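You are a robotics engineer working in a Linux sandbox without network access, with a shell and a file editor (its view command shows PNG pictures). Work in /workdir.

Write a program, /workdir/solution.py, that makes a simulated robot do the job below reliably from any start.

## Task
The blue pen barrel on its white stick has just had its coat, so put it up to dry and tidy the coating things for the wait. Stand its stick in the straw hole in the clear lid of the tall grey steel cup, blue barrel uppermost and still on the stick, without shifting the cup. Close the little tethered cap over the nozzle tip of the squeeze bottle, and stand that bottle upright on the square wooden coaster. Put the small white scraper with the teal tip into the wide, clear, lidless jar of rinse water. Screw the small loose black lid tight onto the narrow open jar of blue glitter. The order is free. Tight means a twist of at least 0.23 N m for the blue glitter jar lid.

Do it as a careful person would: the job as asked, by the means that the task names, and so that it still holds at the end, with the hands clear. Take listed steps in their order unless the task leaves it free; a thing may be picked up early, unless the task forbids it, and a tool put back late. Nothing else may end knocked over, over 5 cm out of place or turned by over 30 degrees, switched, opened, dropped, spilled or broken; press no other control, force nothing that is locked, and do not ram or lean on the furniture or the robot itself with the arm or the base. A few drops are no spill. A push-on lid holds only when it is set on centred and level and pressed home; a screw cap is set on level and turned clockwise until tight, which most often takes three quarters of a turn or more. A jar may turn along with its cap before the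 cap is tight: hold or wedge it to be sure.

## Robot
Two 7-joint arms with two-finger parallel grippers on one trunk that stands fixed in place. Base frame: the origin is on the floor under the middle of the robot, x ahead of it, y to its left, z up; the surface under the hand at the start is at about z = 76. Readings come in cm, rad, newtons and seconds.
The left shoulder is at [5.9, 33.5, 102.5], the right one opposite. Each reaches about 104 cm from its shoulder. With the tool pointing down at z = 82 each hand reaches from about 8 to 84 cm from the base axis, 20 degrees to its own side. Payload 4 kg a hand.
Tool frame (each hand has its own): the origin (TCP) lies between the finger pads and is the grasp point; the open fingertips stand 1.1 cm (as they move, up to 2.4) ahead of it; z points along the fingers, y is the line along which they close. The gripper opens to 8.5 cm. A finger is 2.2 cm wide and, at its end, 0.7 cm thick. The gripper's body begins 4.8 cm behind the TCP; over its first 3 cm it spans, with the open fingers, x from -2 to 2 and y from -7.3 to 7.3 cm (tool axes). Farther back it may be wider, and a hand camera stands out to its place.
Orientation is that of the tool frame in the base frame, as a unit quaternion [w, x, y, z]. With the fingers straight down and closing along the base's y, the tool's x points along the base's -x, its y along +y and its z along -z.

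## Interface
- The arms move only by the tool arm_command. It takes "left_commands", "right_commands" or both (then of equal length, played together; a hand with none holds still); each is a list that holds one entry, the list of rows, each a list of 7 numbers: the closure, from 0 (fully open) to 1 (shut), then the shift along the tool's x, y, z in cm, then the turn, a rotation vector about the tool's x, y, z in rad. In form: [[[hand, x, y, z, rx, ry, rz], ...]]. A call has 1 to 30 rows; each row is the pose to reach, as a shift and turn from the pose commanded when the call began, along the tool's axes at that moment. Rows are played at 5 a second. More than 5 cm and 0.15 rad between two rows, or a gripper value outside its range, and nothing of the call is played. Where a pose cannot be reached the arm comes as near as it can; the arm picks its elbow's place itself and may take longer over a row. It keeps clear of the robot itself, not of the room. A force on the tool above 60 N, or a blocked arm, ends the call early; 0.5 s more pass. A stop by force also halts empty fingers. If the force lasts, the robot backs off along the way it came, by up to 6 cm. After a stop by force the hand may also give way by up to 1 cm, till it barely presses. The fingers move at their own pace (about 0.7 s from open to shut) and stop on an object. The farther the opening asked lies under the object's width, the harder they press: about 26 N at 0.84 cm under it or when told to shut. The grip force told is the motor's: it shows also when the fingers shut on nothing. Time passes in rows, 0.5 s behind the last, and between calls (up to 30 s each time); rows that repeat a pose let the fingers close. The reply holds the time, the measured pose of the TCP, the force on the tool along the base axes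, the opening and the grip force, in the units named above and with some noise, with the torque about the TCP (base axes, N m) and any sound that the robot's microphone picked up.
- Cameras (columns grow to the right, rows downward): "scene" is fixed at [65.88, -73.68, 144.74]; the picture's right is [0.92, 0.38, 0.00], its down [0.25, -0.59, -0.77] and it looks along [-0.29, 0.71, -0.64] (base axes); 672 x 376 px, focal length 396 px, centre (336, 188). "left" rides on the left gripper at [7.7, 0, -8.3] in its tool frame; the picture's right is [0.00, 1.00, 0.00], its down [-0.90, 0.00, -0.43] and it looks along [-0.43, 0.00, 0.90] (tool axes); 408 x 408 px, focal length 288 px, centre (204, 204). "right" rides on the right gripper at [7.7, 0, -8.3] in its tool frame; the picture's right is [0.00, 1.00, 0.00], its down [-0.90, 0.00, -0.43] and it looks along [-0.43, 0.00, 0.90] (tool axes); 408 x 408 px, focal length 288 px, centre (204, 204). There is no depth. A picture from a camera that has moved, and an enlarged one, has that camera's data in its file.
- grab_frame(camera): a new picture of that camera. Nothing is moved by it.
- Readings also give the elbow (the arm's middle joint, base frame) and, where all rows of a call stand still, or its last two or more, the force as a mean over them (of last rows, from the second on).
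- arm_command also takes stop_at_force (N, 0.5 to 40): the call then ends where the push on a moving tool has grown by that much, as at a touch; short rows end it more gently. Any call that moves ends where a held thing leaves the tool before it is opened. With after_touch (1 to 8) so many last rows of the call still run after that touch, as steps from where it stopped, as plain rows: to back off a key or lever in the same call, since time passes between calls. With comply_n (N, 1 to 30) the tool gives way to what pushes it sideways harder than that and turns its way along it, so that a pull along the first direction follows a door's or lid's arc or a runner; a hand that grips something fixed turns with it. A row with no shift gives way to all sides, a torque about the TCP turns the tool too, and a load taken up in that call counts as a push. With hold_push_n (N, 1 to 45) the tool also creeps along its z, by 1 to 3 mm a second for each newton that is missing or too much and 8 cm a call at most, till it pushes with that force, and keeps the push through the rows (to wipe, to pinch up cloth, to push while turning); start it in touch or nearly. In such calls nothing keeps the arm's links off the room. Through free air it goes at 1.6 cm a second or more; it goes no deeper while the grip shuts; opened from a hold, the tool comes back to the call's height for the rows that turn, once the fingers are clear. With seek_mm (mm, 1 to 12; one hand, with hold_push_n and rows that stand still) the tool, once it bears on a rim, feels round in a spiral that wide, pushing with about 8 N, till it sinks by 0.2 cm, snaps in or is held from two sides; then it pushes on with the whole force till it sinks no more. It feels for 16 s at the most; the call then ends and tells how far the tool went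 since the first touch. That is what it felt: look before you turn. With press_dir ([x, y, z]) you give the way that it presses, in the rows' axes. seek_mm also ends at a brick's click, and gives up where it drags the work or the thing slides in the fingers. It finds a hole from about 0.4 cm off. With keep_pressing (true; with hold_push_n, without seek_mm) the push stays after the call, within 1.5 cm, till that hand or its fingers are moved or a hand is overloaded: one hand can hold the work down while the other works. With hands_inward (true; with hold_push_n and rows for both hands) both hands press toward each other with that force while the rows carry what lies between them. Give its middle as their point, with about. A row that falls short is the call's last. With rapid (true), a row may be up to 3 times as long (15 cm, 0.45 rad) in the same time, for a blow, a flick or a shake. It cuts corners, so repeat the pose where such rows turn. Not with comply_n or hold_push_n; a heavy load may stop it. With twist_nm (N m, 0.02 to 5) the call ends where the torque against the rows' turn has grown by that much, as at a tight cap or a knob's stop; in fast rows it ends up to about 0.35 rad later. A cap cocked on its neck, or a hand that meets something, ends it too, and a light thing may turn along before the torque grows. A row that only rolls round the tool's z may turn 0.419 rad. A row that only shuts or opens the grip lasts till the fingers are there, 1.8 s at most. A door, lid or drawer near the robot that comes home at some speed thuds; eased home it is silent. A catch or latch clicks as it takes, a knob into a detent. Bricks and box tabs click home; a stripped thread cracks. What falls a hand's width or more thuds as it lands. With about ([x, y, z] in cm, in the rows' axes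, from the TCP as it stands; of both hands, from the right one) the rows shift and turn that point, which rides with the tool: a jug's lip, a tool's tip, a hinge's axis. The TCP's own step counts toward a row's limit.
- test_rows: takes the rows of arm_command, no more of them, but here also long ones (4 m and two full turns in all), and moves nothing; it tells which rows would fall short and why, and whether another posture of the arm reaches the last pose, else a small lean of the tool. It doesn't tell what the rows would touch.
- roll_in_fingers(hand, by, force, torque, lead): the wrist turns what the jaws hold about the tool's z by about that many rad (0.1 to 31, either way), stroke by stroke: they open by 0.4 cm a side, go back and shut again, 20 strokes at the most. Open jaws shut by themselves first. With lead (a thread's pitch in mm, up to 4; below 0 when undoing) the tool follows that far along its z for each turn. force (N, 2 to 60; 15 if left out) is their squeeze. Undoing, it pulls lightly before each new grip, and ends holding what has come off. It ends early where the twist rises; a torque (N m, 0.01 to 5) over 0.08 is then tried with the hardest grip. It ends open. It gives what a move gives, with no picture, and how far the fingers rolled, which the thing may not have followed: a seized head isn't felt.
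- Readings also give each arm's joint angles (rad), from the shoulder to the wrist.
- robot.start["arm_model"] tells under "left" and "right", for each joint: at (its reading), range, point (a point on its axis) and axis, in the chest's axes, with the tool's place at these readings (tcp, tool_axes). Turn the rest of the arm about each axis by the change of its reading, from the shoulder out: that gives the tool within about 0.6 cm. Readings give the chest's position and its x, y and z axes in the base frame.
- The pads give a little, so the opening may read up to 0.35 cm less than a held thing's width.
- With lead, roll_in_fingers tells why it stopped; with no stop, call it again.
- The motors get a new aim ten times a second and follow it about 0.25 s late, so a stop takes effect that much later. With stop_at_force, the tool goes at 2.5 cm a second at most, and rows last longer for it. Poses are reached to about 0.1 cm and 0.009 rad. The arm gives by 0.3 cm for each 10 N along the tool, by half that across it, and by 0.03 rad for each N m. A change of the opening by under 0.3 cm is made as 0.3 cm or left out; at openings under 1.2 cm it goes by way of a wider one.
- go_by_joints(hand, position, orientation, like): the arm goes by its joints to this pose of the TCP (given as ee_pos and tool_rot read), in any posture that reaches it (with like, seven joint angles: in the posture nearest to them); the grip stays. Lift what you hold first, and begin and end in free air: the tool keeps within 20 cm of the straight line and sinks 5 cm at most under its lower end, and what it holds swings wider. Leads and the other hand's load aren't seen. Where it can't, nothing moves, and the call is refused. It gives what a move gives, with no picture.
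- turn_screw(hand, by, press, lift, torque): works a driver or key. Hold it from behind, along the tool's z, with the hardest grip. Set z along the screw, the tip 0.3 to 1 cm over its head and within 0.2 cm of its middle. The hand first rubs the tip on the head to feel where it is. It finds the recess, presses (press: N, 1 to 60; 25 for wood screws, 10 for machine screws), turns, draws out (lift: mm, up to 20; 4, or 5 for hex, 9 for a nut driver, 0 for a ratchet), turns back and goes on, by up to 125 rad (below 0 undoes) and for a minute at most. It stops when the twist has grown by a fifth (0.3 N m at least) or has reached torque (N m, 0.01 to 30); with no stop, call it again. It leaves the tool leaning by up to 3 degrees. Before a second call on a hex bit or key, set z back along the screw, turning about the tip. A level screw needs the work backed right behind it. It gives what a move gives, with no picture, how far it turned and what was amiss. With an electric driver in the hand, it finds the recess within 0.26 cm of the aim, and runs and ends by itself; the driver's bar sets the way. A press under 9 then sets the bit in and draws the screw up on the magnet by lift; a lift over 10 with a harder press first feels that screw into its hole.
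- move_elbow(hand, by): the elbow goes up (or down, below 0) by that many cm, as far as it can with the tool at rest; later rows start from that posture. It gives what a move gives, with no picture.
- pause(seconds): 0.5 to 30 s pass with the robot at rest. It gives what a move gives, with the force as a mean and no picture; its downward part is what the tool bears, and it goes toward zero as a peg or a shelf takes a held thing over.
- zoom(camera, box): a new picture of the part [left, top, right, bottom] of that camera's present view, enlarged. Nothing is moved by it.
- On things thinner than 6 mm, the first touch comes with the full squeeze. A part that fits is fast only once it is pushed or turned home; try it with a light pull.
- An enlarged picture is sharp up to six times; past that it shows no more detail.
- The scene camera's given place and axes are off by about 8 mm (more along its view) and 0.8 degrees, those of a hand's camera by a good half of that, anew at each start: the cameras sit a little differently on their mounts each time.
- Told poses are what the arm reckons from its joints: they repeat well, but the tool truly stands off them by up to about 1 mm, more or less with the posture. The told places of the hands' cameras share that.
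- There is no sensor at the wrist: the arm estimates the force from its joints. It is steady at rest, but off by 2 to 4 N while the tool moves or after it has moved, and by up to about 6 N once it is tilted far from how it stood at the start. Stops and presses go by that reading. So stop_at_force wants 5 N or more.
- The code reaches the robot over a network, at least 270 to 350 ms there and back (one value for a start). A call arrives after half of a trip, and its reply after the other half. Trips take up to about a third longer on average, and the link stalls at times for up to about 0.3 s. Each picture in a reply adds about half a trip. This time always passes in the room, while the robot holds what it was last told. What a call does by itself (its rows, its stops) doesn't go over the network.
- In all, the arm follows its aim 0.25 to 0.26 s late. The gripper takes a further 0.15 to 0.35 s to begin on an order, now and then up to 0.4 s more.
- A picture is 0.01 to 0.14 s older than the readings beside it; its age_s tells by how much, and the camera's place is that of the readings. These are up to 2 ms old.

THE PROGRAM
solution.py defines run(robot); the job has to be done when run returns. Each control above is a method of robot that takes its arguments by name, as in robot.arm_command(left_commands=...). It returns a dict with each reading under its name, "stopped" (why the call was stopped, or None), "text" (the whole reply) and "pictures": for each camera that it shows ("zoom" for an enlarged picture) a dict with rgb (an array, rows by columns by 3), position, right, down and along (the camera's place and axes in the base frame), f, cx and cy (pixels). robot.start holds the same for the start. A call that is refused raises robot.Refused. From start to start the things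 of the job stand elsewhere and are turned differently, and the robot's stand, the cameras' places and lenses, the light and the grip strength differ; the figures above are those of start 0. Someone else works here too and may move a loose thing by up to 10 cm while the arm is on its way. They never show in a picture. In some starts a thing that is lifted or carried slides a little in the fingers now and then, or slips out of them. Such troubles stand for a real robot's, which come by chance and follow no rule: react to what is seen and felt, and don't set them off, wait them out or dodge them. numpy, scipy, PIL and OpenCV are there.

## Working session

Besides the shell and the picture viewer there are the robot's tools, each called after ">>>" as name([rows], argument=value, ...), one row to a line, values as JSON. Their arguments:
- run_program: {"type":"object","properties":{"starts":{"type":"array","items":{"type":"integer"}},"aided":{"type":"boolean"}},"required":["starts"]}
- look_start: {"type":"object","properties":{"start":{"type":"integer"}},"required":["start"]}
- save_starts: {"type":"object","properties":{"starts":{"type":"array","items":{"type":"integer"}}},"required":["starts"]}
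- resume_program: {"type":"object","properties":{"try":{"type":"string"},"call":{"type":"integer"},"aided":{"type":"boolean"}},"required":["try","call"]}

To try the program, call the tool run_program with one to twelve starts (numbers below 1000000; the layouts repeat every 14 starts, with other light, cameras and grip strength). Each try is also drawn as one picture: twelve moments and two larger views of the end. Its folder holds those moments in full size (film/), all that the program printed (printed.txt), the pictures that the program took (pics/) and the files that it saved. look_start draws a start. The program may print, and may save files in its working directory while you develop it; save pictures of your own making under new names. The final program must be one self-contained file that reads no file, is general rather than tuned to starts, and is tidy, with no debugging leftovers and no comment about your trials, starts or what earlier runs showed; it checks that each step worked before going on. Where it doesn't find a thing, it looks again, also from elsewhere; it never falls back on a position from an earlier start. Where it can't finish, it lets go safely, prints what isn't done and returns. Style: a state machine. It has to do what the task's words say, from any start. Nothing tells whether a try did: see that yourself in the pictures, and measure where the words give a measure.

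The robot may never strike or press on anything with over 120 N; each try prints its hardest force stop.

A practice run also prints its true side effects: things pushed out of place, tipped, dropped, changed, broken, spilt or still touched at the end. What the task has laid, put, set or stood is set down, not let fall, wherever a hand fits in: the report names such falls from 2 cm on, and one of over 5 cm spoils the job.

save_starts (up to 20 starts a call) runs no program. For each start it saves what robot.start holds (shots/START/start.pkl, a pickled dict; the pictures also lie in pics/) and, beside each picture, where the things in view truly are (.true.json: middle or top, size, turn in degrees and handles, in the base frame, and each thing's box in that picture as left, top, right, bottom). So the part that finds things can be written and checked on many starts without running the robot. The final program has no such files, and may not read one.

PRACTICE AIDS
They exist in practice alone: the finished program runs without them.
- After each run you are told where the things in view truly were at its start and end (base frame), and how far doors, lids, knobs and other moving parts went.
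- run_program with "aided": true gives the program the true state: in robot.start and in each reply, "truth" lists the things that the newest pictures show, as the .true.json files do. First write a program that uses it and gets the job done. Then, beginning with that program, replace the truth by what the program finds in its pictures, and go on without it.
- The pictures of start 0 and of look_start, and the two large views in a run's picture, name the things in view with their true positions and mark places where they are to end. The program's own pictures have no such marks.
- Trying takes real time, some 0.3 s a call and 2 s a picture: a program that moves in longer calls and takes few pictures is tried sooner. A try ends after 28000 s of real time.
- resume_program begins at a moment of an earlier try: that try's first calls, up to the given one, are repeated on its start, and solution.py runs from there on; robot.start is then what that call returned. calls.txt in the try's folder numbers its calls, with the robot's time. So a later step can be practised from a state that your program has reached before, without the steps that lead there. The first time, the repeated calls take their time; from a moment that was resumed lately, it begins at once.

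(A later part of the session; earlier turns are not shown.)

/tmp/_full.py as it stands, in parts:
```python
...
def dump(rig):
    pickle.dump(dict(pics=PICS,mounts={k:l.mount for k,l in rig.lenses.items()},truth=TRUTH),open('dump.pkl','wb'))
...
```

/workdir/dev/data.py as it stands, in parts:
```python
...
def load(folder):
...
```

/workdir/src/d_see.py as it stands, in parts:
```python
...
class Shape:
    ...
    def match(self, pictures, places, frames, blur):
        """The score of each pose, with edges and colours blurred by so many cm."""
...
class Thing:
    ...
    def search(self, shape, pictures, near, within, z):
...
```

>>> run_program(starts=[5,10,0,3,7,12], aided=true)

```text
start 5: the program ran to its end; ended at 1343 s after 478 calls; force stops 0; side effects: dose cup was pushed out of place; coaster was pushed out of place; coaster was pushed out of place; picture: runs/015_start5/film.png
truly, at the start (base frame, cm): bottle tip cap middle [65.1, -5.4, 94.4], turned to 72.0 degrees (shut 0.0, open 100.0); squeeze bottle middle [63.6, -7.7, 84.2], turned -110.0 degrees; wooden coaster middle [63.9, 12.1, 76.5], turned -21.0 degrees; silicone scraper middle [42.2, 10.3, 76.5], turned 78.0 degrees; rinse water jar middle [28.2, 42.2, 80.5], turned -27.0 degrees; blue glitter jar middle [30.2, -6.2, 79.7], turned -164.0 degrees; pen stick middle [55.0, -28.2, 76.7], turned 127.0 degrees; drying cup straw hole top [43.0, -10.0, 83.9], turned -90.0 degrees; clear cup lid middle [43.0, -9.6, 93.2], turned -90.0 degrees; crumpled paper scrap middle [44.3, -12.9, 88.7], turned -26.0 degrees; crumpled paper scrap middle [39.9, -11.0, 89.0], turned -7.0 degrees; crumpled paper scrap middle [41.8, -13.0, 88.6], turned -119.0 degrees; crumpled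 paper scrap middle [40.2, -8.9, 89.0], turned -51.0 degrees; crumpled paper scrap middle [41.8, -7.4, 89.1], turned 116.0 degrees; crumpled paper scrap middle [44.3, -7.1, 88.7], turned -142.0 degrees; crumpled paper scrap middle [40.5, -12.0, 87.6], turned -124.0 degrees
truly, at the end (base frame, cm): bottle tip cap middle [58.9, 34.9, 96.1], turned to -0.0 degrees (shut 0.0, open 100.0); squeeze bottle middle [59.1, 34.6, 84.9], turned -40.0 degrees; wooden coaster middle [59.1, 35.0, 76.4], turned 42.0 degrees; silicone scraper middle [28.2, 42.3, 81.2], turned -24.0 degrees; rinse water jar middle [28.2, 42.2, 80.5], turned -27.0 degrees; blue glitter jar middle [30.1, -6.2, 79.7], turned -171.0 degrees; pen stick middle [43.0, -10.0, 93.3], turned -150.0 degrees; tumbler middle [57.0, -56.9, 85.8], turned -83.0 degrees; left turner arm middle [55.2, -42.1, 85.8], turned to 0.0 degrees (shut 0.0, open 360.0); nozzle cap middle [59.1, 34.6, 94.2], turned -40.0 degrees; tile coaster middle [46.8, 37.4, 76.4], turned -48.0 degrees; top-coated pen barrel middle [43.0, -10.1, 106.3], turned -150.0 degrees; medicine cup middle [56.8, 41.7, 78.0], turned -32.0 degrees
truly, parts that move: bottle tip cap turns from 0 (shut) to 100 (open) degrees: 72 at the start, -0 to 72 on the way, -0 at the end; left turner arm turns from 0 (shut) to 360 (open) degrees: 0 at the start, 0 to 0 on the way, 0 at the end; scale tare button slides from 0 (shut) to 2 (open) mm: -0 at the start, -0 to -0 on the way, -0 at the end; stand pole slides from 0 (shut) to 130 (open) mm: 0.1 at the start, 0.1 to 0.1 on the way, 0.1 at the end; stand twist clutch turns from 0 (shut) to 90 (open) degrees: 0 at the start, 0 to 0 on the way, 0 at the end; heat gun button slides from 0 (shut) to 2 (open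) mm: -0 at the start, -0 to -0 on the way, -0 at the end; phone holder turns from 0 (shut) to 80 (open) degrees: 0 at the start, 0 to 0 on the way, 0 at the end; phone holder jaw slides from 0 (shut) to 28 (open) mm: -0 at the start, -0 to -0 on the way, -0 at the end
Trouble in 'pick' (put the scraper into the jar of rinse water): the scraper slipped out of the fingers
Trouble in 'pick' (screw the black lid tight onto the glitter jar): the black lid slipped out of the fingers
Trouble in 'carry' (stand the squeeze bottle on the coaster): the right hand did not get through: stopped in row 16 (right hand): the held thing left the tool; the commanded pose is now the measured one
Trouble in 'find' (stand the squeeze bottle on the coaster): the left arm would not go: it found no way there; nothing moved
Trouble in 'pick' (stand the pen's stick in the straw hole of the cup): the pen slipped out of the fingers
Done: put the scraper into the jar of rinse water
Done: screw the black lid tight onto the glitter jar
Done: close the tip cap of the squeeze bottle
Done: stand the squeeze bottle on the coaster
Done: stand the pen's stick in the straw hole of the cup
clock 1343.0 calls 478 pics 140

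start 10: the program ran to its end; ended at 1445 s after 535 calls; force stops 0; side effects: coaster was pushed out of place; scraper is still touched; scraper was dropped, not set down; picture: runs/015_start10/film.png
truly, at the start (base frame, cm): bottle tip cap middle [73.3, -2.9, 94.4], turned to 72.0 degrees (shut 0.0, open 100.0); squeeze bottle middle [71.8, -5.2, 84.2], turned -109.0 degrees; wooden coaster middle [65.2, 5.3, 76.5], turned 88.0 degrees; silicone scraper middle [37.6, 6.9, 76.5], turned -91.0 degrees; rinse water jar middle [29.4, 29.1, 80.5], turned -179.0 degrees; blue glitter jar middle [24.9, -5.7, 79.7], turned 41.0 degrees; pen stick middle [55.0, -33.2, 76.7], turned 127.0 degrees; drying cup straw hole top [43.0, -15.0, 83.9], turned -90.0 degrees; clear cup lid middle [43.0, -14.6, 93.2], turned -90.0 degrees; crumpled paper scrap middle [40.2, -13.9, 89.0], turned -51.0 degrees; crumpled paper scrap middle [39.9, -16.0, 89.0], turned -7.0 degrees; crumpled paper scrap middle [41.8, -12.4, 89.1], turned 116.0 degrees; crumpled paper scrap middle [41.8, -18.0, 88.6], turned -119.0 degrees; crumpled paper scrap middle [44.3, -12.1, 88.7], turned -142.0 degrees; crumpled paper scrap middle [44.3, -17.9, 88.7], turned -26.0 degrees; crumpled paper scrap middle [43.1, -18.2, 87.3], turned 100.0 degrees
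truly, at the end (base frame, cm): bottle tip cap middle [61.6, 10.1, 96.2], turned to -0.0 degrees (shut 0.0, open 100.0); squeeze bottle middle [61.4, 9.8, 85.0], turned -97.0 degrees; wooden coaster middle [61.9, 11.7, 76.5], turned 109.0 degrees; silicone scraper middle [13.6, 14.0, 74.5], turned -170.0 degrees; rinse water jar middle [29.4, 29.1, 80.5], turned -179.0 degrees; blue glitter jar middle [25.0, -5.8, 79.7], turned 39.0 degrees; pen stick middle [43.1, -15.3, 93.3], turned -169.0 degrees; left turner arm middle [55.2, -47.1, 85.8], turned to 0.0 degrees (shut 0.0, open 360.0); top-coated pen barrel middle [43.2, -15.9, 106.3], turned -169.0 degrees; tumbler middle [57.0, -61.9, 85.8], turned -83.0 degrees; clear cup lid middle [43.0, -14.6, 93.2], turned -90.0 degrees; crumpled paper scrap middle [39.9, -16.1, 89.0], turned -8.0 degrees; right turner arm middle [64.9, -60.9, 85.8], turned to -0.0 degrees (shut 0.0, open 360.0)
truly, parts that move: bottle tip cap turns from 0 (shut) to 100 (open) degrees: 72 at the start, 0 to 72 on the way, -0 at the end; left turner arm turns from 0 (shut) to 360 (open) degrees: 0 at the start, 0 to 0 on the way, 0 at the end; right turner arm turns from 0 (shut) to 360 (open) degrees: -0 at the start, -0 to -0 on the way, -0 at the end; stand pole slides from 0 (shut) to 130 (open) mm: 0.1 at the start, 0.1 to 0.1 on the way, 0.1 at the end; phone holder turns from 0 (shut) to 80 (open) degrees: 0 at the start, 0 to 0 on the way, 0 at the end; stand twist clutch turns from 0 (shut) to 90 (open) degrees: 0 at the start, 0 to 0 on the way, 0 at the end; heat gun button slides from 0 (shut) to 2 (open) mm: -0 at the start, -0 to -0 on the way, -0 at the end
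Trouble in 'pick' (put the scraper into the jar of rinse water): the scraper slipped out of the fingers
Trouble in 'aim' (put the scraper into the jar of rinse water): the left arm would not go: it found no way there; nothing moved
Trouble in 'pick' (screw the black lid tight onto the glitter jar): the black lid slipped out of the fingers
Trouble in 'carry' (stand the squeeze bottle on the coaster): the right hand did not get through: stopped in row 21 (right hand): the held thing left the tool; the commanded pose is now the measured one
Trouble in 'pick' (stand the pen's stick in the straw hole of the cup): the pen slipped out of the fingers
Trouble in 'aim' (put the scraper into the jar of rinse water): the left arm would not go: it found no way there; nothing moved
Trouble in 'carry' (put the scraper into the jar of rinse water): the right arm was stopped: stopped (right hand): the held thing left the tool; the commanded pose is now the measured one
Trouble in 'find' (put the scraper into the jar of rinse water): the scraper is not to be seen
NOT DONE: put the scraper into the jar of rinse water
Done: screw the black lid tight onto the glitter jar
Done: close the tip cap of the squeeze bottle
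Done: stand the squeeze bottle on the coaster
Done: stand the pen's stick in the straw hole of the cup
clock 1445.2 calls 535 pics 147

start 0: the program ran to its end; ended at 1124 s after 403 calls; force stops 0; side effects: coaster was pushed out of place; picture: runs/015_start0/film.png
truly, at the start (base frame, cm): bottle tip cap middle [60.4, -3.1, 94.4], turned to 72.0 degrees (shut 0.0, open 100.0); squeeze bottle middle [59.0, -5.4, 84.2], turned -107.0 degrees; wooden coaster middle [70.9, 13.1, 76.5], turned 70.0 degrees; silicone scraper middle [24.2, -12.6, 76.5], turned 53.0 degrees; rinse water jar middle [29.5, 31.0, 80.5], turned -160.0 degrees; blue glitter jar middle [37.7, 14.6, 79.7], turned 123.0 degrees; pen stick middle [55.0, -28.2, 76.7], turned 127.0 degrees; drying cup straw hole top [43.0, -10.0, 83.9], turned -90.0 degrees; clear cup lid middle [43.0, -9.6, 93.2], turned -90.0 degrees; crumpled paper scrap middle [40.2, -8.9, 89.0], turned -51.0 degrees; crumpled paper scrap middle [41.8, -13.0, 88.6], turned -119.0 degrees; crumpled paper scrap middle [41.8, -7.4, 89.1], turned 116.0 degrees; crumpled paper scrap middle [44.3, -12.9, 88.7], turned -26.0 degrees; crumpled paper scrap middle [44.3, -7.1, 88.7], turned -142.0 degrees; crumpled paper scrap middle [43.1, -13.2, 87.3], turned 100.0 degrees; crumpled paper scrap middle [42.8, -6.8, 87.6], turned 100.0 degrees
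truly, at the end (base frame, cm): bottle tip cap middle [75.7, 20.5, 96.2], turned to -0.0 degrees (shut 0.0, open 100.0); squeeze bottle middle [75.5, 20.0, 85.0], turned -106.0 degrees; wooden coaster middle [75.4, 19.7, 76.5], turned 63.0 degrees; rinse water jar middle [29.5, 31.0, 80.5], turned -160.0 degrees; blue glitter jar middle [37.8, 14.6, 79.7], turned 123.0 degrees; pen stick middle [43.0, -9.9, 93.3], turned -160.0 degrees; tumbler middle [57.0, -56.9, 85.8], turned -83.0 degrees; left turner arm middle [55.2, -42.1, 85.8], turned to 0.0 degrees (shut 0.0, open 360.0); top-coated pen barrel middle [43.0, -9.9, 106.3], turned -160.0 degrees; right turner arm middle [64.9, -55.9, 85.8], turned to -0.0 degrees (shut 0.0, open 360.0)
truly, parts that move: bottle tip cap turns from 0 (shut) to 100 (open) degrees: 72 at the start, 0 to 72 on the way, -0 at the end; left turner arm turns from 0 (shut) to 360 (open) degrees: 0 at the start, 0 to 0 on the way, 0 at the end; stand pole slides from 0 (shut) to 130 (open) mm: 0.1 at the start, 0.1 to 0.1 on the way, 0.1 at the end; stand twist clutch turns from 0 (shut) to 90 (open) degrees: 0 at the start, 0 to 0 on the way, 0 at the end; phone holder turns from 0 (shut) to 80 (open) degrees: 0 at the start, 0 to 0 on the way, 0 at the end; phone holder jaw slides from 0 (shut) to 28 (open) mm: -0 at the start, -0 to -0 on the way, -0 at the end; heat gun button slides from 0 (shut) to 2 (open) mm: -0 at the start, -0 to -0 on the way, -0 at the end; right turner arm turns from 0 (shut) to 360 (open) degrees: -0 at the start, -0 to -0 on the way, -0 at the end
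Trouble in 'carry' (put the scraper into the jar of rinse water): the scraper slipped out of the fingers
Trouble in 'seat' (screw the black lid tight onto the glitter jar): the black lid slipped out of the fingers
Trouble in 'aim' (stand the squeeze bottle on the coaster): the coaster is not where it was
Trouble in 'carry' (stand the pen's stick in the straw hole of the cup): the pen slipped out of the fingers
Done: put the scraper into the jar of rinse water
Done: screw the black lid tight onto the glitter jar
Done: close the tip cap of the squeeze bottle
Done: stand the squeeze bottle on the coaster
Done: stand the pen's stick in the straw hole of the cup
clock 1124.3 calls 403 pics 111

start 3: the program ran to its end; ended at 1074 s after 399 calls; force stops 0; side effects: coaster was pushed out of place; picture: runs/015_start3/film.png
truly, at the start (base frame, cm): bottle tip cap middle [67.6, -11.7, 94.4], turned to 72.0 degrees (shut 0.0, open 100.0); squeeze bottle middle [69.8, -10.1, 84.2], turned 49.0 degrees; wooden coaster middle [66.1, 9.1, 76.5], turned 97.0 degrees; silicone scraper middle [31.3, 8.0, 76.5], turned 26.0 degrees; rinse water jar middle [22.7, 31.3, 80.5], turned 179.0 degrees; blue glitter jar middle [34.3, -9.8, 79.7], turned -91.0 degrees; pen stick middle [55.0, -28.2, 76.7], turned 127.0 degrees; drying cup straw hole top [43.0, -10.0, 83.9], turned -90.0 degrees; clear cup lid middle [43.0, -9.6, 93.2], turned -90.0 degrees; crumpled paper scrap middle [41.8, -13.0, 88.6], turned -119.0 degrees; crumpled paper scrap middle [44.3, -12.9, 88.7], turned -26.0 degrees; crumpled paper scrap middle [39.9, -11.0, 89.0], turned -7.0 degrees; crumpled paper scrap middle [40.2, -8.9, 89.0], turned -51.0 degrees; crumpled paper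 scrap middle [41.8, -7.4, 89.1], turned 116.0 degrees; crumpled paper scrap middle [45.2, -12.3, 87.2], turned 175.0 degrees; crumpled paper scrap middle [44.3, -7.1, 88.7], turned -142.0 degrees
truly, at the end (base frame, cm): bottle tip cap middle [64.7, 15.0, 96.2], turned to -0.0 degrees (shut 0.0, open 100.0); squeeze bottle middle [64.9, 15.3, 85.0], turned 65.0 degrees; wooden coaster middle [64.3, 16.2, 76.5], turned 101.0 degrees; silicone scraper middle [22.8, 31.6, 81.3], turned -16.0 degrees; rinse water jar middle [22.7, 31.3, 80.5], turned 179.0 degrees; blue glitter jar middle [30.0, 9.0, 79.7], turned -91.0 degrees; pen stick middle [43.1, -10.3, 93.3], turned -160.0 degrees; tumbler middle [57.0, -56.9, 85.8], turned -83.0 degrees; left turner arm middle [55.2, -42.1, 85.8], turned to 0.0 degrees (shut 0.0, open 360.0); top-coated pen barrel middle [43.3, -10.7, 106.3], turned -162.0 degrees; right turner arm middle [64.9, -55.9, 85.8], turned to -0.0 degrees (shut 0.0, open 360.0)
truly, parts that move: bottle tip cap turns from 0 (shut) to 100 (open) degrees: 72 at the start, 0 to 72 on the way, -0 at the end; left turner arm turns from 0 (shut) to 360 (open) degrees: 0 at the start, 0 to 0 on the way, 0 at the end; right turner arm turns from 0 (shut) to 360 (open) degrees: -0 at the start, -0 to -0 on the way, -0 at the end; stand pole slides from 0 (shut) to 130 (open) mm: 0.1 at the start, 0.1 to 0.1 on the way, 0.1 at the end; stand twist clutch turns from 0 (shut) to 90 (open) degrees: 0 at the start, 0 to 0 on the way, 0 at the end; heat gun button slides from 0 (shut) to 2 (open) mm: -0 at the start, -0 to -0 on the way, -0 at the end; phone holder turns from 0 (shut) to 80 (open) degrees: 0 at the start, 0 to 0 on the way, 0 at the end;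 phone holder jaw slides from 0 (shut) to 28 (open) mm: -0 at the start, -0 to -0 on the way, -0 at the end
Trouble in 'carry' (put the scraper into the jar of rinse water): the scraper slipped out of the fingers
Trouble in 'seat' (screw the black lid tight onto the glitter jar): the black lid slipped out of the fingers
Trouble in 'find' (screw the black lid tight onto the glitter jar): the black lid is not to be seen
Trouble in 'carry' (stand the pen's stick in the straw hole of the cup): the pen slipped out of the fingers
Trouble in 'find' (screw the black lid tight onto the glitter jar): the black lid is not to be seen
Trouble in 'find' (screw the black lid tight onto the glitter jar): the black lid is not to be seen
Trouble in 'find' (screw the black lid tight onto the glitter jar): the black lid is not to be seen
Done: put the scraper into the jar of rinse water
NOT DONE: screw the black lid tight onto the glitter jar
Done: close the tip cap of the squeeze bottle
Done: stand the squeeze bottle on the coaster
Done: stand the pen's stick in the straw hole of the cup
clock 1073.9 calls 399 pics 131

start 7: the program ran to its end; ended at 1042 s after 365 calls; force stops 0; side effects: coaster was pushed out of place; picture: runs/015_start7/film.png
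truly, at the start (base frame, cm): bottle tip cap middle [66.4, -2.8, 94.4], turned to 72.0 degrees (shut 0.0, open 100.0); squeeze bottle middle [64.0, -4.1, 84.2], turned -136.0 degrees; wooden coaster middle [59.8, 12.8, 76.5], turned 97.0 degrees; silicone scraper middle [26.9, 7.0, 76.5], turned 72.0 degrees; rinse water jar middle [25.1, 25.8, 80.5], turned -61.0 degrees; blue glitter jar middle [34.7, 8.9, 79.7], turned -140.0 degrees; pen stick middle [55.0, -28.2, 76.7], turned 127.0 degrees; drying cup straw hole top [43.0, -10.0, 83.9], turned -90.0 degrees; clear cup lid middle [43.0, -9.6, 93.2], turned -90.0 degrees; crumpled paper scrap middle [40.2, -8.9, 89.0], turned -51.0 degrees; crumpled paper scrap middle [41.8, -13.0, 88.6], turned -119.0 degrees; crumpled paper scrap middle [41.8, -7.4, 89.1], turned 116.0 degrees; crumpled paper scrap middle [44.3, -12.9, 88.7], turned -26.0 degrees; crumpled paper scrap middle [44.3, -7.1, 88.7], turned -142.0 degrees; crumpled paper scrap middle [42.8, -6.8, 87.6], turned 100.0 degrees; crumpled paper scrap middle [45.2, -12.3, 87.2], turned 175.0 degrees
truly, at the end (base frame, cm): bottle tip cap middle [58.9, 20.6, 96.2], turned to -0.0 degrees (shut 0.0, open 100.0); squeeze bottle middle [58.8, 20.0, 85.0], turned -97.0 degrees; wooden coaster middle [58.7, 19.9, 76.5], turned 98.0 degrees; rinse water jar middle [25.1, 25.8, 80.5], turned -61.0 degrees; blue glitter jar middle [34.6, 8.7, 79.7], turned -148.0 degrees; pen stick middle [43.0, -10.0, 93.3], turned 18.0 degrees; tumbler middle [57.0, -56.9, 85.8], turned -83.0 degrees; left turner arm middle [55.2, -42.1, 85.8], turned to 0.0 degrees (shut 0.0, open 360.0); top-coated pen barrel middle [43.0, -10.0, 106.3], turned 17.0 degrees; right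 turner arm middle [64.9, -55.9, 85.8], turned to -0.0 degrees (shut 0.0, open 360.0)
truly, parts that move: bottle tip cap turns from 0 (shut) to 100 (open) degrees: 72 at the start, -0 to 72 on the way, -0 at the end; left turner arm turns from 0 (shut) to 360 (open) degrees: 0 at the start, 0 to 0 on the way, 0 at the end; right turner arm turns from 0 (shut) to 360 (open) degrees: -0 at the start, -0 to -0 on the way, -0 at the end; phone holder turns from 0 (shut) to 80 (open) degrees: 0 at the start, 0 to 0 on the way, 0 at the end; stand pole slides from 0 (shut) to 130 (open) mm: 0.1 at the start, 0.1 to 0.1 on the way, 0.1 at the end; stand twist clutch turns from 0 (shut) to 90 (open) degrees: 0 at the start, 0 to 0 on the way, 0 at the end; heat gun button slides from 0 (shut) to 2 (open) mm: -0 at the start, -0 to -0 on the way, -0 at the end; phone holder jaw slides from 0 (shut) to 28 (open) mm: -0 at the start, -0 to -0 on the way, -0 at the end
Trouble in 'carry' (put the scraper into the jar of rinse water): the scraper slipped out of the fingers
Trouble in 'seat' (screw the black lid tight onto the glitter jar): the black lid slipped out of the fingers
Trouble in 'carry' (stand the pen's stick in the straw hole of the cup): the pen slipped out of the fingers
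Done: put the scraper into the jar of rinse water
Done: screw the black lid tight onto the glitter jar
Done: close the tip cap of the squeeze bottle
Done: stand the squeeze bottle on the coaster
Done: stand the pen's stick in the straw hole of the cup
clock 1041.6 calls 365 pics 102

start 12: the program ran to its end; ended at 1581 s after 572 calls; force stops 0; side effects: coaster was pushed out of place; picture: runs/015_start12/film.png
truly, at the start (base frame, cm): bottle tip cap middle [73.4, 11.5, 94.4], turned to 72.0 degrees (shut 0.0, open 100.0); squeeze bottle middle [72.1, 13.9, 84.2], turned 132.0 degrees; wooden coaster middle [59.7, 4.3, 76.5], turned -159.0 degrees; silicone scraper middle [30.2, -2.8, 76.5], turned 168.0 degrees; rinse water jar middle [43.5, 6.2, 80.5], turned 159.0 degrees; blue glitter jar middle [33.2, 11.3, 79.7], turned 177.0 degrees; pen stick middle [55.0, -28.2, 76.7], turned 127.0 degrees; drying cup straw hole top [43.0, -10.0, 83.9], turned -90.0 degrees; clear cup lid middle [43.0, -9.6, 93.2], turned -90.0 degrees; crumpled paper scrap middle [40.2, -8.9, 89.0], turned -51.0 degrees; crumpled paper scrap middle [41.8, -13.0, 88.6], turned -119.0 degrees; crumpled paper scrap middle [41.8, -7.4, 89.1], turned 116.0 degrees; crumpled paper scrap middle [44.3, -12.9, 88.7], turned -26.0 degrees; crumpled paper scrap middle [44.3, -7.1, 88.7], turned -142.0 degrees; crumpled paper scrap middle [43.1, -13.2, 87.3], turned 100.0 degrees; crumpled paper scrap middle [42.8, -6.8, 87.6], turned 100.0 degrees
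truly, at the end (base frame, cm): bottle tip cap middle [51.9, 0.0, 96.2], turned to -0.0 degrees (shut 0.0, open 100.0); squeeze bottle middle [52.1, 0.4, 85.0], turned 105.0 degrees; wooden coaster middle [52.4, 0.4, 76.5], turned -169.0 degrees; silicone scraper middle [33.4, 4.4, 76.5], turned -142.0 degrees; rinse water jar middle [43.5, 6.2, 80.5], turned 159.0 degrees; blue glitter jar middle [32.7, 11.8, 79.7], turned 173.0 degrees; pen stick middle [43.2, -10.0, 93.3], turned 109.0 degrees; tumbler middle [57.0, -56.9, 85.8], turned -83.0 degrees; left turner arm middle [55.2, -42.1, 85.8], turned to 0.0 degrees (shut 0.0, open 360.0); top-coated pen barrel middle [43.2, -9.9, 106.3], turned 109.0 degrees
truly, parts that move: bottle tip cap turns from 0 (shut) to 100 (open) degrees: 72 at the start, 0 to 72 on the way, -0 at the end; left turner arm turns from 0 (shut) to 360 (open) degrees: 0 at the start, 0 to 0 on the way, 0 at the end; stand pole slides from 0 (shut) to 130 (open) mm: 0.1 at the start, 0.1 to 0.1 on the way, 0.1 at the end; stand twist clutch turns from 0 (shut) to 90 (open) degrees: 0 at the start, 0 to 0 on the way, 0 at the end; phone holder turns from 0 (shut) to 80 (open) degrees: 0 at the start, 0 to 0 on the way, 0 at the end; heat gun button slides from 0 (shut) to 2 (open) mm: -0 at the start, -0 to -0 on the way, -0 at the end; phone holder jaw slides from 0 (shut) to 28 (open) mm: -0 at the start, -0 to -0 on the way, -0 at the end; scale tare button slides from 0 (shut) to 2 (open) mm: -0 at the start, -0 to -0 on the way, -0 at the end
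Trouble in 'carry' (put the scraper into the jar of rinse water): the scraper slipped out of the fingers
Trouble in 'draw_out' (put the scraper into the jar of rinse water): no way to reach the scraper
Trouble in 'seat' (screw the black lid tight onto the glitter jar): the black lid slipped out of the fingers
Trouble in 'find' (screw the black lid tight onto the glitter jar): the black lid is not to be seen
Trouble in 'carry' (stand the squeeze bottle on the coaster): no way to reach the coaster
Trouble in 'carry' (stand the pen's stick in the straw hole of the cup): the pen slipped out of the fingers
Trouble in 'draw_out' (put the scraper into the jar of rinse water): no way to reach the scraper
Trouble in 'draw_out' (put the scraper into the jar of rinse water): no way to reach the scraper
Trouble in 'draw_out' (put the scraper into the jar of rinse water): no way to reach the scraper
NOT DONE: put the scraper into the jar of rinse water
Done: screw the black lid tight onto the glitter jar
Done: close the tip cap of the squeeze bottle
Done: stand the squeeze bottle on the coaster
Done: stand the pen's stick in the straw hole of the cup
clock 1581.0 calls 572 pics 177
```

```bash
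cd /workdir && echo A; grep -A6 "DROP bottle" runs/015_start0/trace.txt | grep -E "arm|bottle" | cut -c1-150; echo B; grep -B6 "TROUBLE the left arm would" runs/015_start10/trace.txt | head -7 | cut -c1-170;  grep -B7 "TROUBLE the left arm would" runs/015_start5/trace.txt | cut -c1-170; echo C;  grep -B16 "TROUBLE the right arm was stopped" runs/015_start10/trace.txt | grep -v "fit " | cut -c1-170; grep "~~ e scr" runs/015_start10/trace.txt | cut -c16- | tr '\n' ';'; echo; echo D; for s in 0 3 7 12; do grep -A60 "DROP black" runs/015_start$s/trace.txt | grep -E "DROP|~~ r jar|fit black" | head -4| cut -c1-100; done; grep "fit black" runs/015_start3/trace.txt | tail -5 | cut -c1-100; grep "fit scraper" runs/015_start5/trace.txt | sed -n '11,14p' | cut -c1-80
```

```text
A
   DROP bottle [58.84 -5.14 91.2 ]
[244 t=669.4] arm l p=[58.85 -5.14 91.17] F=[ 0.3 -0.2 -0.2] T=[ 0.2  -0.14 -0.05] w=7.12 gf=0.0  
   ~~ ze bottle:[59.0, -5.4, 84.2] y-106.0 t0
[245 t=671.5] arm l p=[58.88 -5.12 91.19] F=[ 0.9  0.5 -0.3] T=[ 0.17 -0.23 -0.09] w=6.0 gf=15.4  
[246 t=672.6] arm l p=[58.87 -5.12 91.19] F=[ 1.   0.4 -0.3] T=[ 0.19 -0.2  -0.08] w=6.0 gf=15.5  
B
[81 t=210.4] go_ l p=[ 19.99  38.97 112.61] F=[ 0.5 -0.4 -0.6] T=[0.03 0.07 0.05] w=8.51 gf=0.2 dq=0.01  
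[82] go_by_joints REFUSED it found no way there; nothing moved
[83 t=212.6] go_ l p=[ 15.04  38.41 109.98] F=[ 0.3 -0.4 -0.8] T=[ 0.05 -0.05  0.13] w=8.51 gf=0.0 dq=0.02  
[84] go_by_joints REFUSED it found no way there; nothing moved
[85 t=214.5] go_ l p=[ 13.5   38.79 107.76] F=[ 0.9 -1.  -1.3] T=[ 0.1  -0.18  0.32] w=8.51 gf=0.1 dq=0.02  
[86] go_by_joints REFUSED it found no way there; nothing moved
!! TROUBLE the left arm would not go: it found no way there; nothing moved
[349] go_by_joints REFUSED it found no way there; nothing moved
[350 t=979.1] go_ l p=[ 21.07  32.42 114.87] F=[2.2 1.9 0.3] T=[0.21 0.29 0.08] w=8.52 gf=0.1 dq=0.01  
[351] go_by_joints REFUSED it found no way there; nothing moved
[352 t=981.3] go_ l p=[ 12.85  32.69 111.95] F=[2.5 0.8 0.5] T=[0.1  0.14 0.26] w=8.52 gf=0.1 dq=0.01  
[353] go_by_joints REFUSED it found no way there; nothing moved
[354 t=982.9] go_ l p=[  9.32  33.02 109.54] F=[2.5 2.1 1.9] T=[ 0.01  0.32 -0.02] w=8.52 gf=0.1 dq=0.01  
[355] go_by_joints REFUSED it found no way there; nothing moved
!! TROUBLE the left arm would not go: it found no way there; nothing moved
C
[468 t=1272.2] go_ r p=[ 28.92 -12.48 105.58] F=[ 0.8  1.2 -0.2] T=[ 0.    0.23 -0.05] w=4.44 gf=0.0 dq=0.00  
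[469 t=1274.6] go_ r p=[31.92  8.28 87.71] F=[-0.3  2.   0. ] T=[-0.14  0.03  0.05] w=4.44 gf=0.0 dq=0.03  
[470] grab_frame right #126
[471 t=1280.0] arm r p=[31.94  8.33 78.81] F=[0.  1.1 0.2] T=[0.   0.17 0.15] w=4.44 gf=0.1 {'stop_at_force': 12} 
[472] grab_frame right #127
[473 t=1283.1] arm r p=[31.94  8.35 78.86] F=[0.1 1.  0.2] T=[0.   0.19 0.15] w=2.64 gf=0.0  
[474 t=1284.8] arm r p=[31.94  8.34 78.86] F=[0.  1.1 0.3] T=[-0.01  0.19  0.15] w=2.11 gf=40.6  
[475 t=1286.8] arm r p=[31.88  8.32 87.82] F=[ 0.3  1.2 -2.3] T=[-0.2   0.02 -0.24] w=2.11 gf=40.8  
   ~~ e scraper:[34.3, 3.9, 85.5] y-72.0 t0
== RinseScraper.carry cpu=116
[476 t=1290.1] go_ r p=[ 20.29  21.3  104.93] F=[-0.2 -0.4 -1.3] T=[ 0.14 -0.1  -0.04] w=0.0 gf=16.8 dq=0.08  ['heard: thud', 'stopped (right hand): the held thing left t
   ~~ e scraper:[13.6, 14.0, 74.5] y-170.0 t0
!! TROUBLE the right arm was stopped: stopped (right hand): the held thing left the tool; the commanded pose is now the measured one
:[37.6, 6.9, 84.5] y-90.0 t0;:[36.9, 8.3, 76.5] y-68.0 t0;:[36.9, 8.3, 85.5] y-68.0 t0;:[34.3, 28.8, 102.9] y-42.0 t56;:[29.8, 29.6, 93.8] y-56.0 t78;:[32.5, 17.5, 99.0] y-53.0 t53;:[36.8, 8.3, 85.4] y-68.0 t0;:[36.8, 8.3, 76.5] y-68.0 t0;:[34.3, 3.9, 76.5] y-71.0 t0;:[34.3, 3.9, 85.5] y-72.0 t0;:[37.7, 19.5, 100.8] y-65.0 t58;:[29.7, 29.5, 93.8] y-59.0 t78;:[37.5, 17.3, 99.1] y-69.0 t52;:[34.4, 3.9, 85.5] y-71.0 t0;:[34.4, 3.9, 76.5] y-71.0 t0;:[34.3, 3.9, 85.5] y-72.0 t0;:[13.6, 14.0, 74.5] y-170.0 t0;
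D
   DROP black lid [42.49 18.48 90.97]
   ~~ r jar lid:[42.5, 18.6, 76.6] y-89.0 t0
   fit black lid0 pics=8 0.40 at [42.57 18.5  76.  ] err=[ 0.07 -0.1 ] 1.7s
   fit black lid0 pics=[47] 0.70 at [42.48 18.47 76.  ] err=[-0.02 -0.13] 0.1s
   DROP black lid [43.6  19.19 92.55]
   ~~ r jar lid:[44.6, 17.7, 76.6] y85.0 t180
   fit black lid0 pics=8 0.34 UNSURE at [44.67 17.73 76.  ] err=[0.07 0.03] 2.5s
   DROP black lid [42.08 16.9  91.  ]
   ~~ r jar lid:[42.1, 16.8, 76.6] y-90.0 t0
   fit black lid0 pics=8 0.43 at [42.25 16.75 76.  ] err=[ 0.15 -0.05] 1.8s
   fit black lid0 pics=[47] 0.64 at [42.22 16.78 76.  ] err=[ 0.12 -0.02] 0.1s
   DROP black lid [41.47 17.22 91.  ]
   ~~ r jar lid:[41.4, 17.2, 76.6] y-94.0 t0
   fit black lid0 pics=8 0.35 UNSURE at [41.38 16.96 76.  ] err=[-0.02 -0.24] 1.8s
   fit black lid0 pics=8 0.33 UNSURE at [44.54 17.77 76.  ] err=[-0.06  0.07] 2.1s
   fit black lid0 pics=8 0.27 UNSURE at [44.52 17.85 76.  ] err=[-0.08  0.15] 1.8s
   fit black lid0 pics=8 0.33 UNSURE at [44.57 17.72 76.  ] err=[-0.03  0.02] 2.4s
   fit black lid0 pics=8 0.26 UNSURE at [44.72 17.75 76.  ] err=[0.12 0.05] 2.6s
   fit black lid0 pics=8 0.31 UNSURE at [44.57 17.84 76.  ] err=[-0.03  0.14] 1.9s
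   fit scraper0 pics=8 1.32 at [42.64  8.95 76.5 ] err=[-0.08  0.01] da=1 0.6s
   fit scraper1 pics=8 0.77 UNSURE at [42.64  8.92 76.5 ] err=[-0.09 -0.03] da=1
   fit scraper2 pics=8 0.81 at [41.87  8.88 76.5 ] err=[-0.86 -0.06] da=7 0.6s
   fit scraper3 pics=8 0.65 UNSURE at [41.89  9.29 76.5 ] err=[-0.84  0.35] da=1
```

```bash
cd /workdir && cat > tools/grips.py <<'E'
import sys,re,pickle,numpy as np,glob
for f in sys.argv[1:]:
    L=open(f+'/trace.txt').read().split('\n'); d=pickle.load(open(f+'/dump.pkl','rb')); st=''; out=[]
    for i,l in enumerate(L):
        if l.startswith('== '): st=l.split()[1]
        m=re.search(r'grab_frame \w+ #(\d+)',l)
        if m: pic=int(m[1])
        m=re.match(r'\[\d+ t=(\S+)\] arm (\w) p=.* w=(\S+) gf=(\S+)',l)
        if m and st in('RinseScraper.pick',) and float(m[4])>5 and re.search(r'gf=0\.\d',L[i-1]) and float(m[3])>.5:
            p=d['pics'][pic]; P,F,_=p['hands']['left' if m[2]=='l' else 'right']; t=p['truth'].get('silicone scraper')
            al=''
            if t: a=np.radians(t['yaw']); al='%.1f'%((P-t['centre'])@[np.cos(a),np.sin(a),0])
            ws=[]; end=''
            for k in L[i+1:]:
                if 'left the tool' in k: end='SLIP'; break
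                if 'TROUB' in k or 'check' in k: break
                n=re.match(r'\[\d+ t=(\S+)\] \w+ '+m[2]+r' p=.* w=(\S+) gf=(\S+)',k)
                if n:
                    if float(n[3])<3: break
                    ws.append(n[2])
            out.append(f"pitch{np.degrees(np.arcsin(-F[2,2])):.0f}{'f' if F[2,0]<0 else ''} z{P[2]:.2f} a{al} {m[3]}>{ws[-1] if ws else ''} {float(m[4]):.0f}N {end}")
    print(f[5:8],f[14:],' | '.join(out))
E
python3 tools/grips.py runs/01[1-5]_*
```

```text
011 15 pitch66 z78.81 a-4.5 2.16> 27N SLIP | pitch66 z78.82 a-4.4 2.16>2.16 27N 
011 17 pitch66 z78.78 a-4.4 2.16>2.16 24N 
011 18 pitch77 z78.64 a-3.8 2.18>2.18 42N 
011 20 pitch55 z78.69 a-5.0 2.17>2.17 33N 
012 21 pitch66 z78.75 a-4.6 2.16>2.16 28N 
012 22 pitch77 z78.76 a-4.0 2.2>2.2 40N 
012 23 pitch66 z78.86 a-4.3 2.16>2.16 20N 
012 24 pitch77 z78.78 a-4.0 2.19>2.19 20N 
012 25 pitch66 z78.81 a-4.4 2.16>2.16 36N 
012 26 pitch81f z78.72 a-5.3 2.11>1.99 30N 
012 27 pitch81f z78.72 a-5.3 2.11>2.07 22N 
012 30 pitch66 z78.81 a-4.5 2.16>2.16 21N 
013 31 pitch66 z78.84 a 2.17>2.17 23N 
013 32 pitch77 z78.71 a 2.19>2.19 27N 
013 33 pitch66 z78.75 a 2.16>2.16 40N 
013 34 pitch55 z78.74 a 2.16>2.16 34N 
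013 35 pitch66 z78.77 a 2.16>2.16 22N 
013 36 pitch77 z78.72 a 2.2>2.2 29N 
013 37 pitch55 z78.70 a 2.11>2.11 33N 
013 38 pitch77 z78.76 a 2.2>2.2 24N 
013 39 pitch81f z78.67 a 2.11>2.11 42N 
013 40 pitch81f z78.69 a 2.09>2.09 40N 
013 41 pitch81f z78.70 a 2.11>2.11 35N 
013 42 pitch81f z78.69 a 2.11>2.11 30N 
014 0 pitch81f z78.75 a-5.3 2.08>2.08 25N  | pitch81f z78.72 a-5.3 2.12>2.12 24N 
014 10 pitch77 z78.78 a-4.0 2.2> 40N SLIP | pitch77 z78.71 a-4.0 2.2>2.2 41N 
014 2 pitch66 z78.79 a-4.5 2.18>2.18 26N  | pitch55 z78.83 a-5.1 2.11>2.11 26N 
014 5 pitch77 z78.66 a-4.0 2.2>2.2 31N  | pitch81f z78.71 a-5.3 2.08> 30N SLIP
015 0 pitch81f z78.69 a-5.3 2.08>2.08 25N  | pitch77 z78.76 a-3.8 2.2>2.2 25N 
015 10 pitch77 z78.78 a-4.1 2.2>2.2 41N  | pitch66 z78.85 a-4.3 2.16>2.16 41N  | pitch55 z78.67 a-4.9 2.16>2.16 39N  | pitch55 z78.81 a-5.0 2.11>2.11 41N SLIP
015 12 pitch81f z78.74 a-5.2 2.08>2.08 32N 
015 3 pitch66 z78.80 a-4.4 2.16>2.16 38N  | pitch66 z78.84 a-4.5 2.16>2.16 38N 
015 5 pitch77 z78.73 a-3.9 2.2>2.2 32N  | pitch66 z78.87 a-4.7 2.16>2.16 31N 
015 7 pitch66 z78.76 a-4.3 2.18>2.18 33N  | pitch77 z78.73 a-3.8 2.21>2.21 33N 
```

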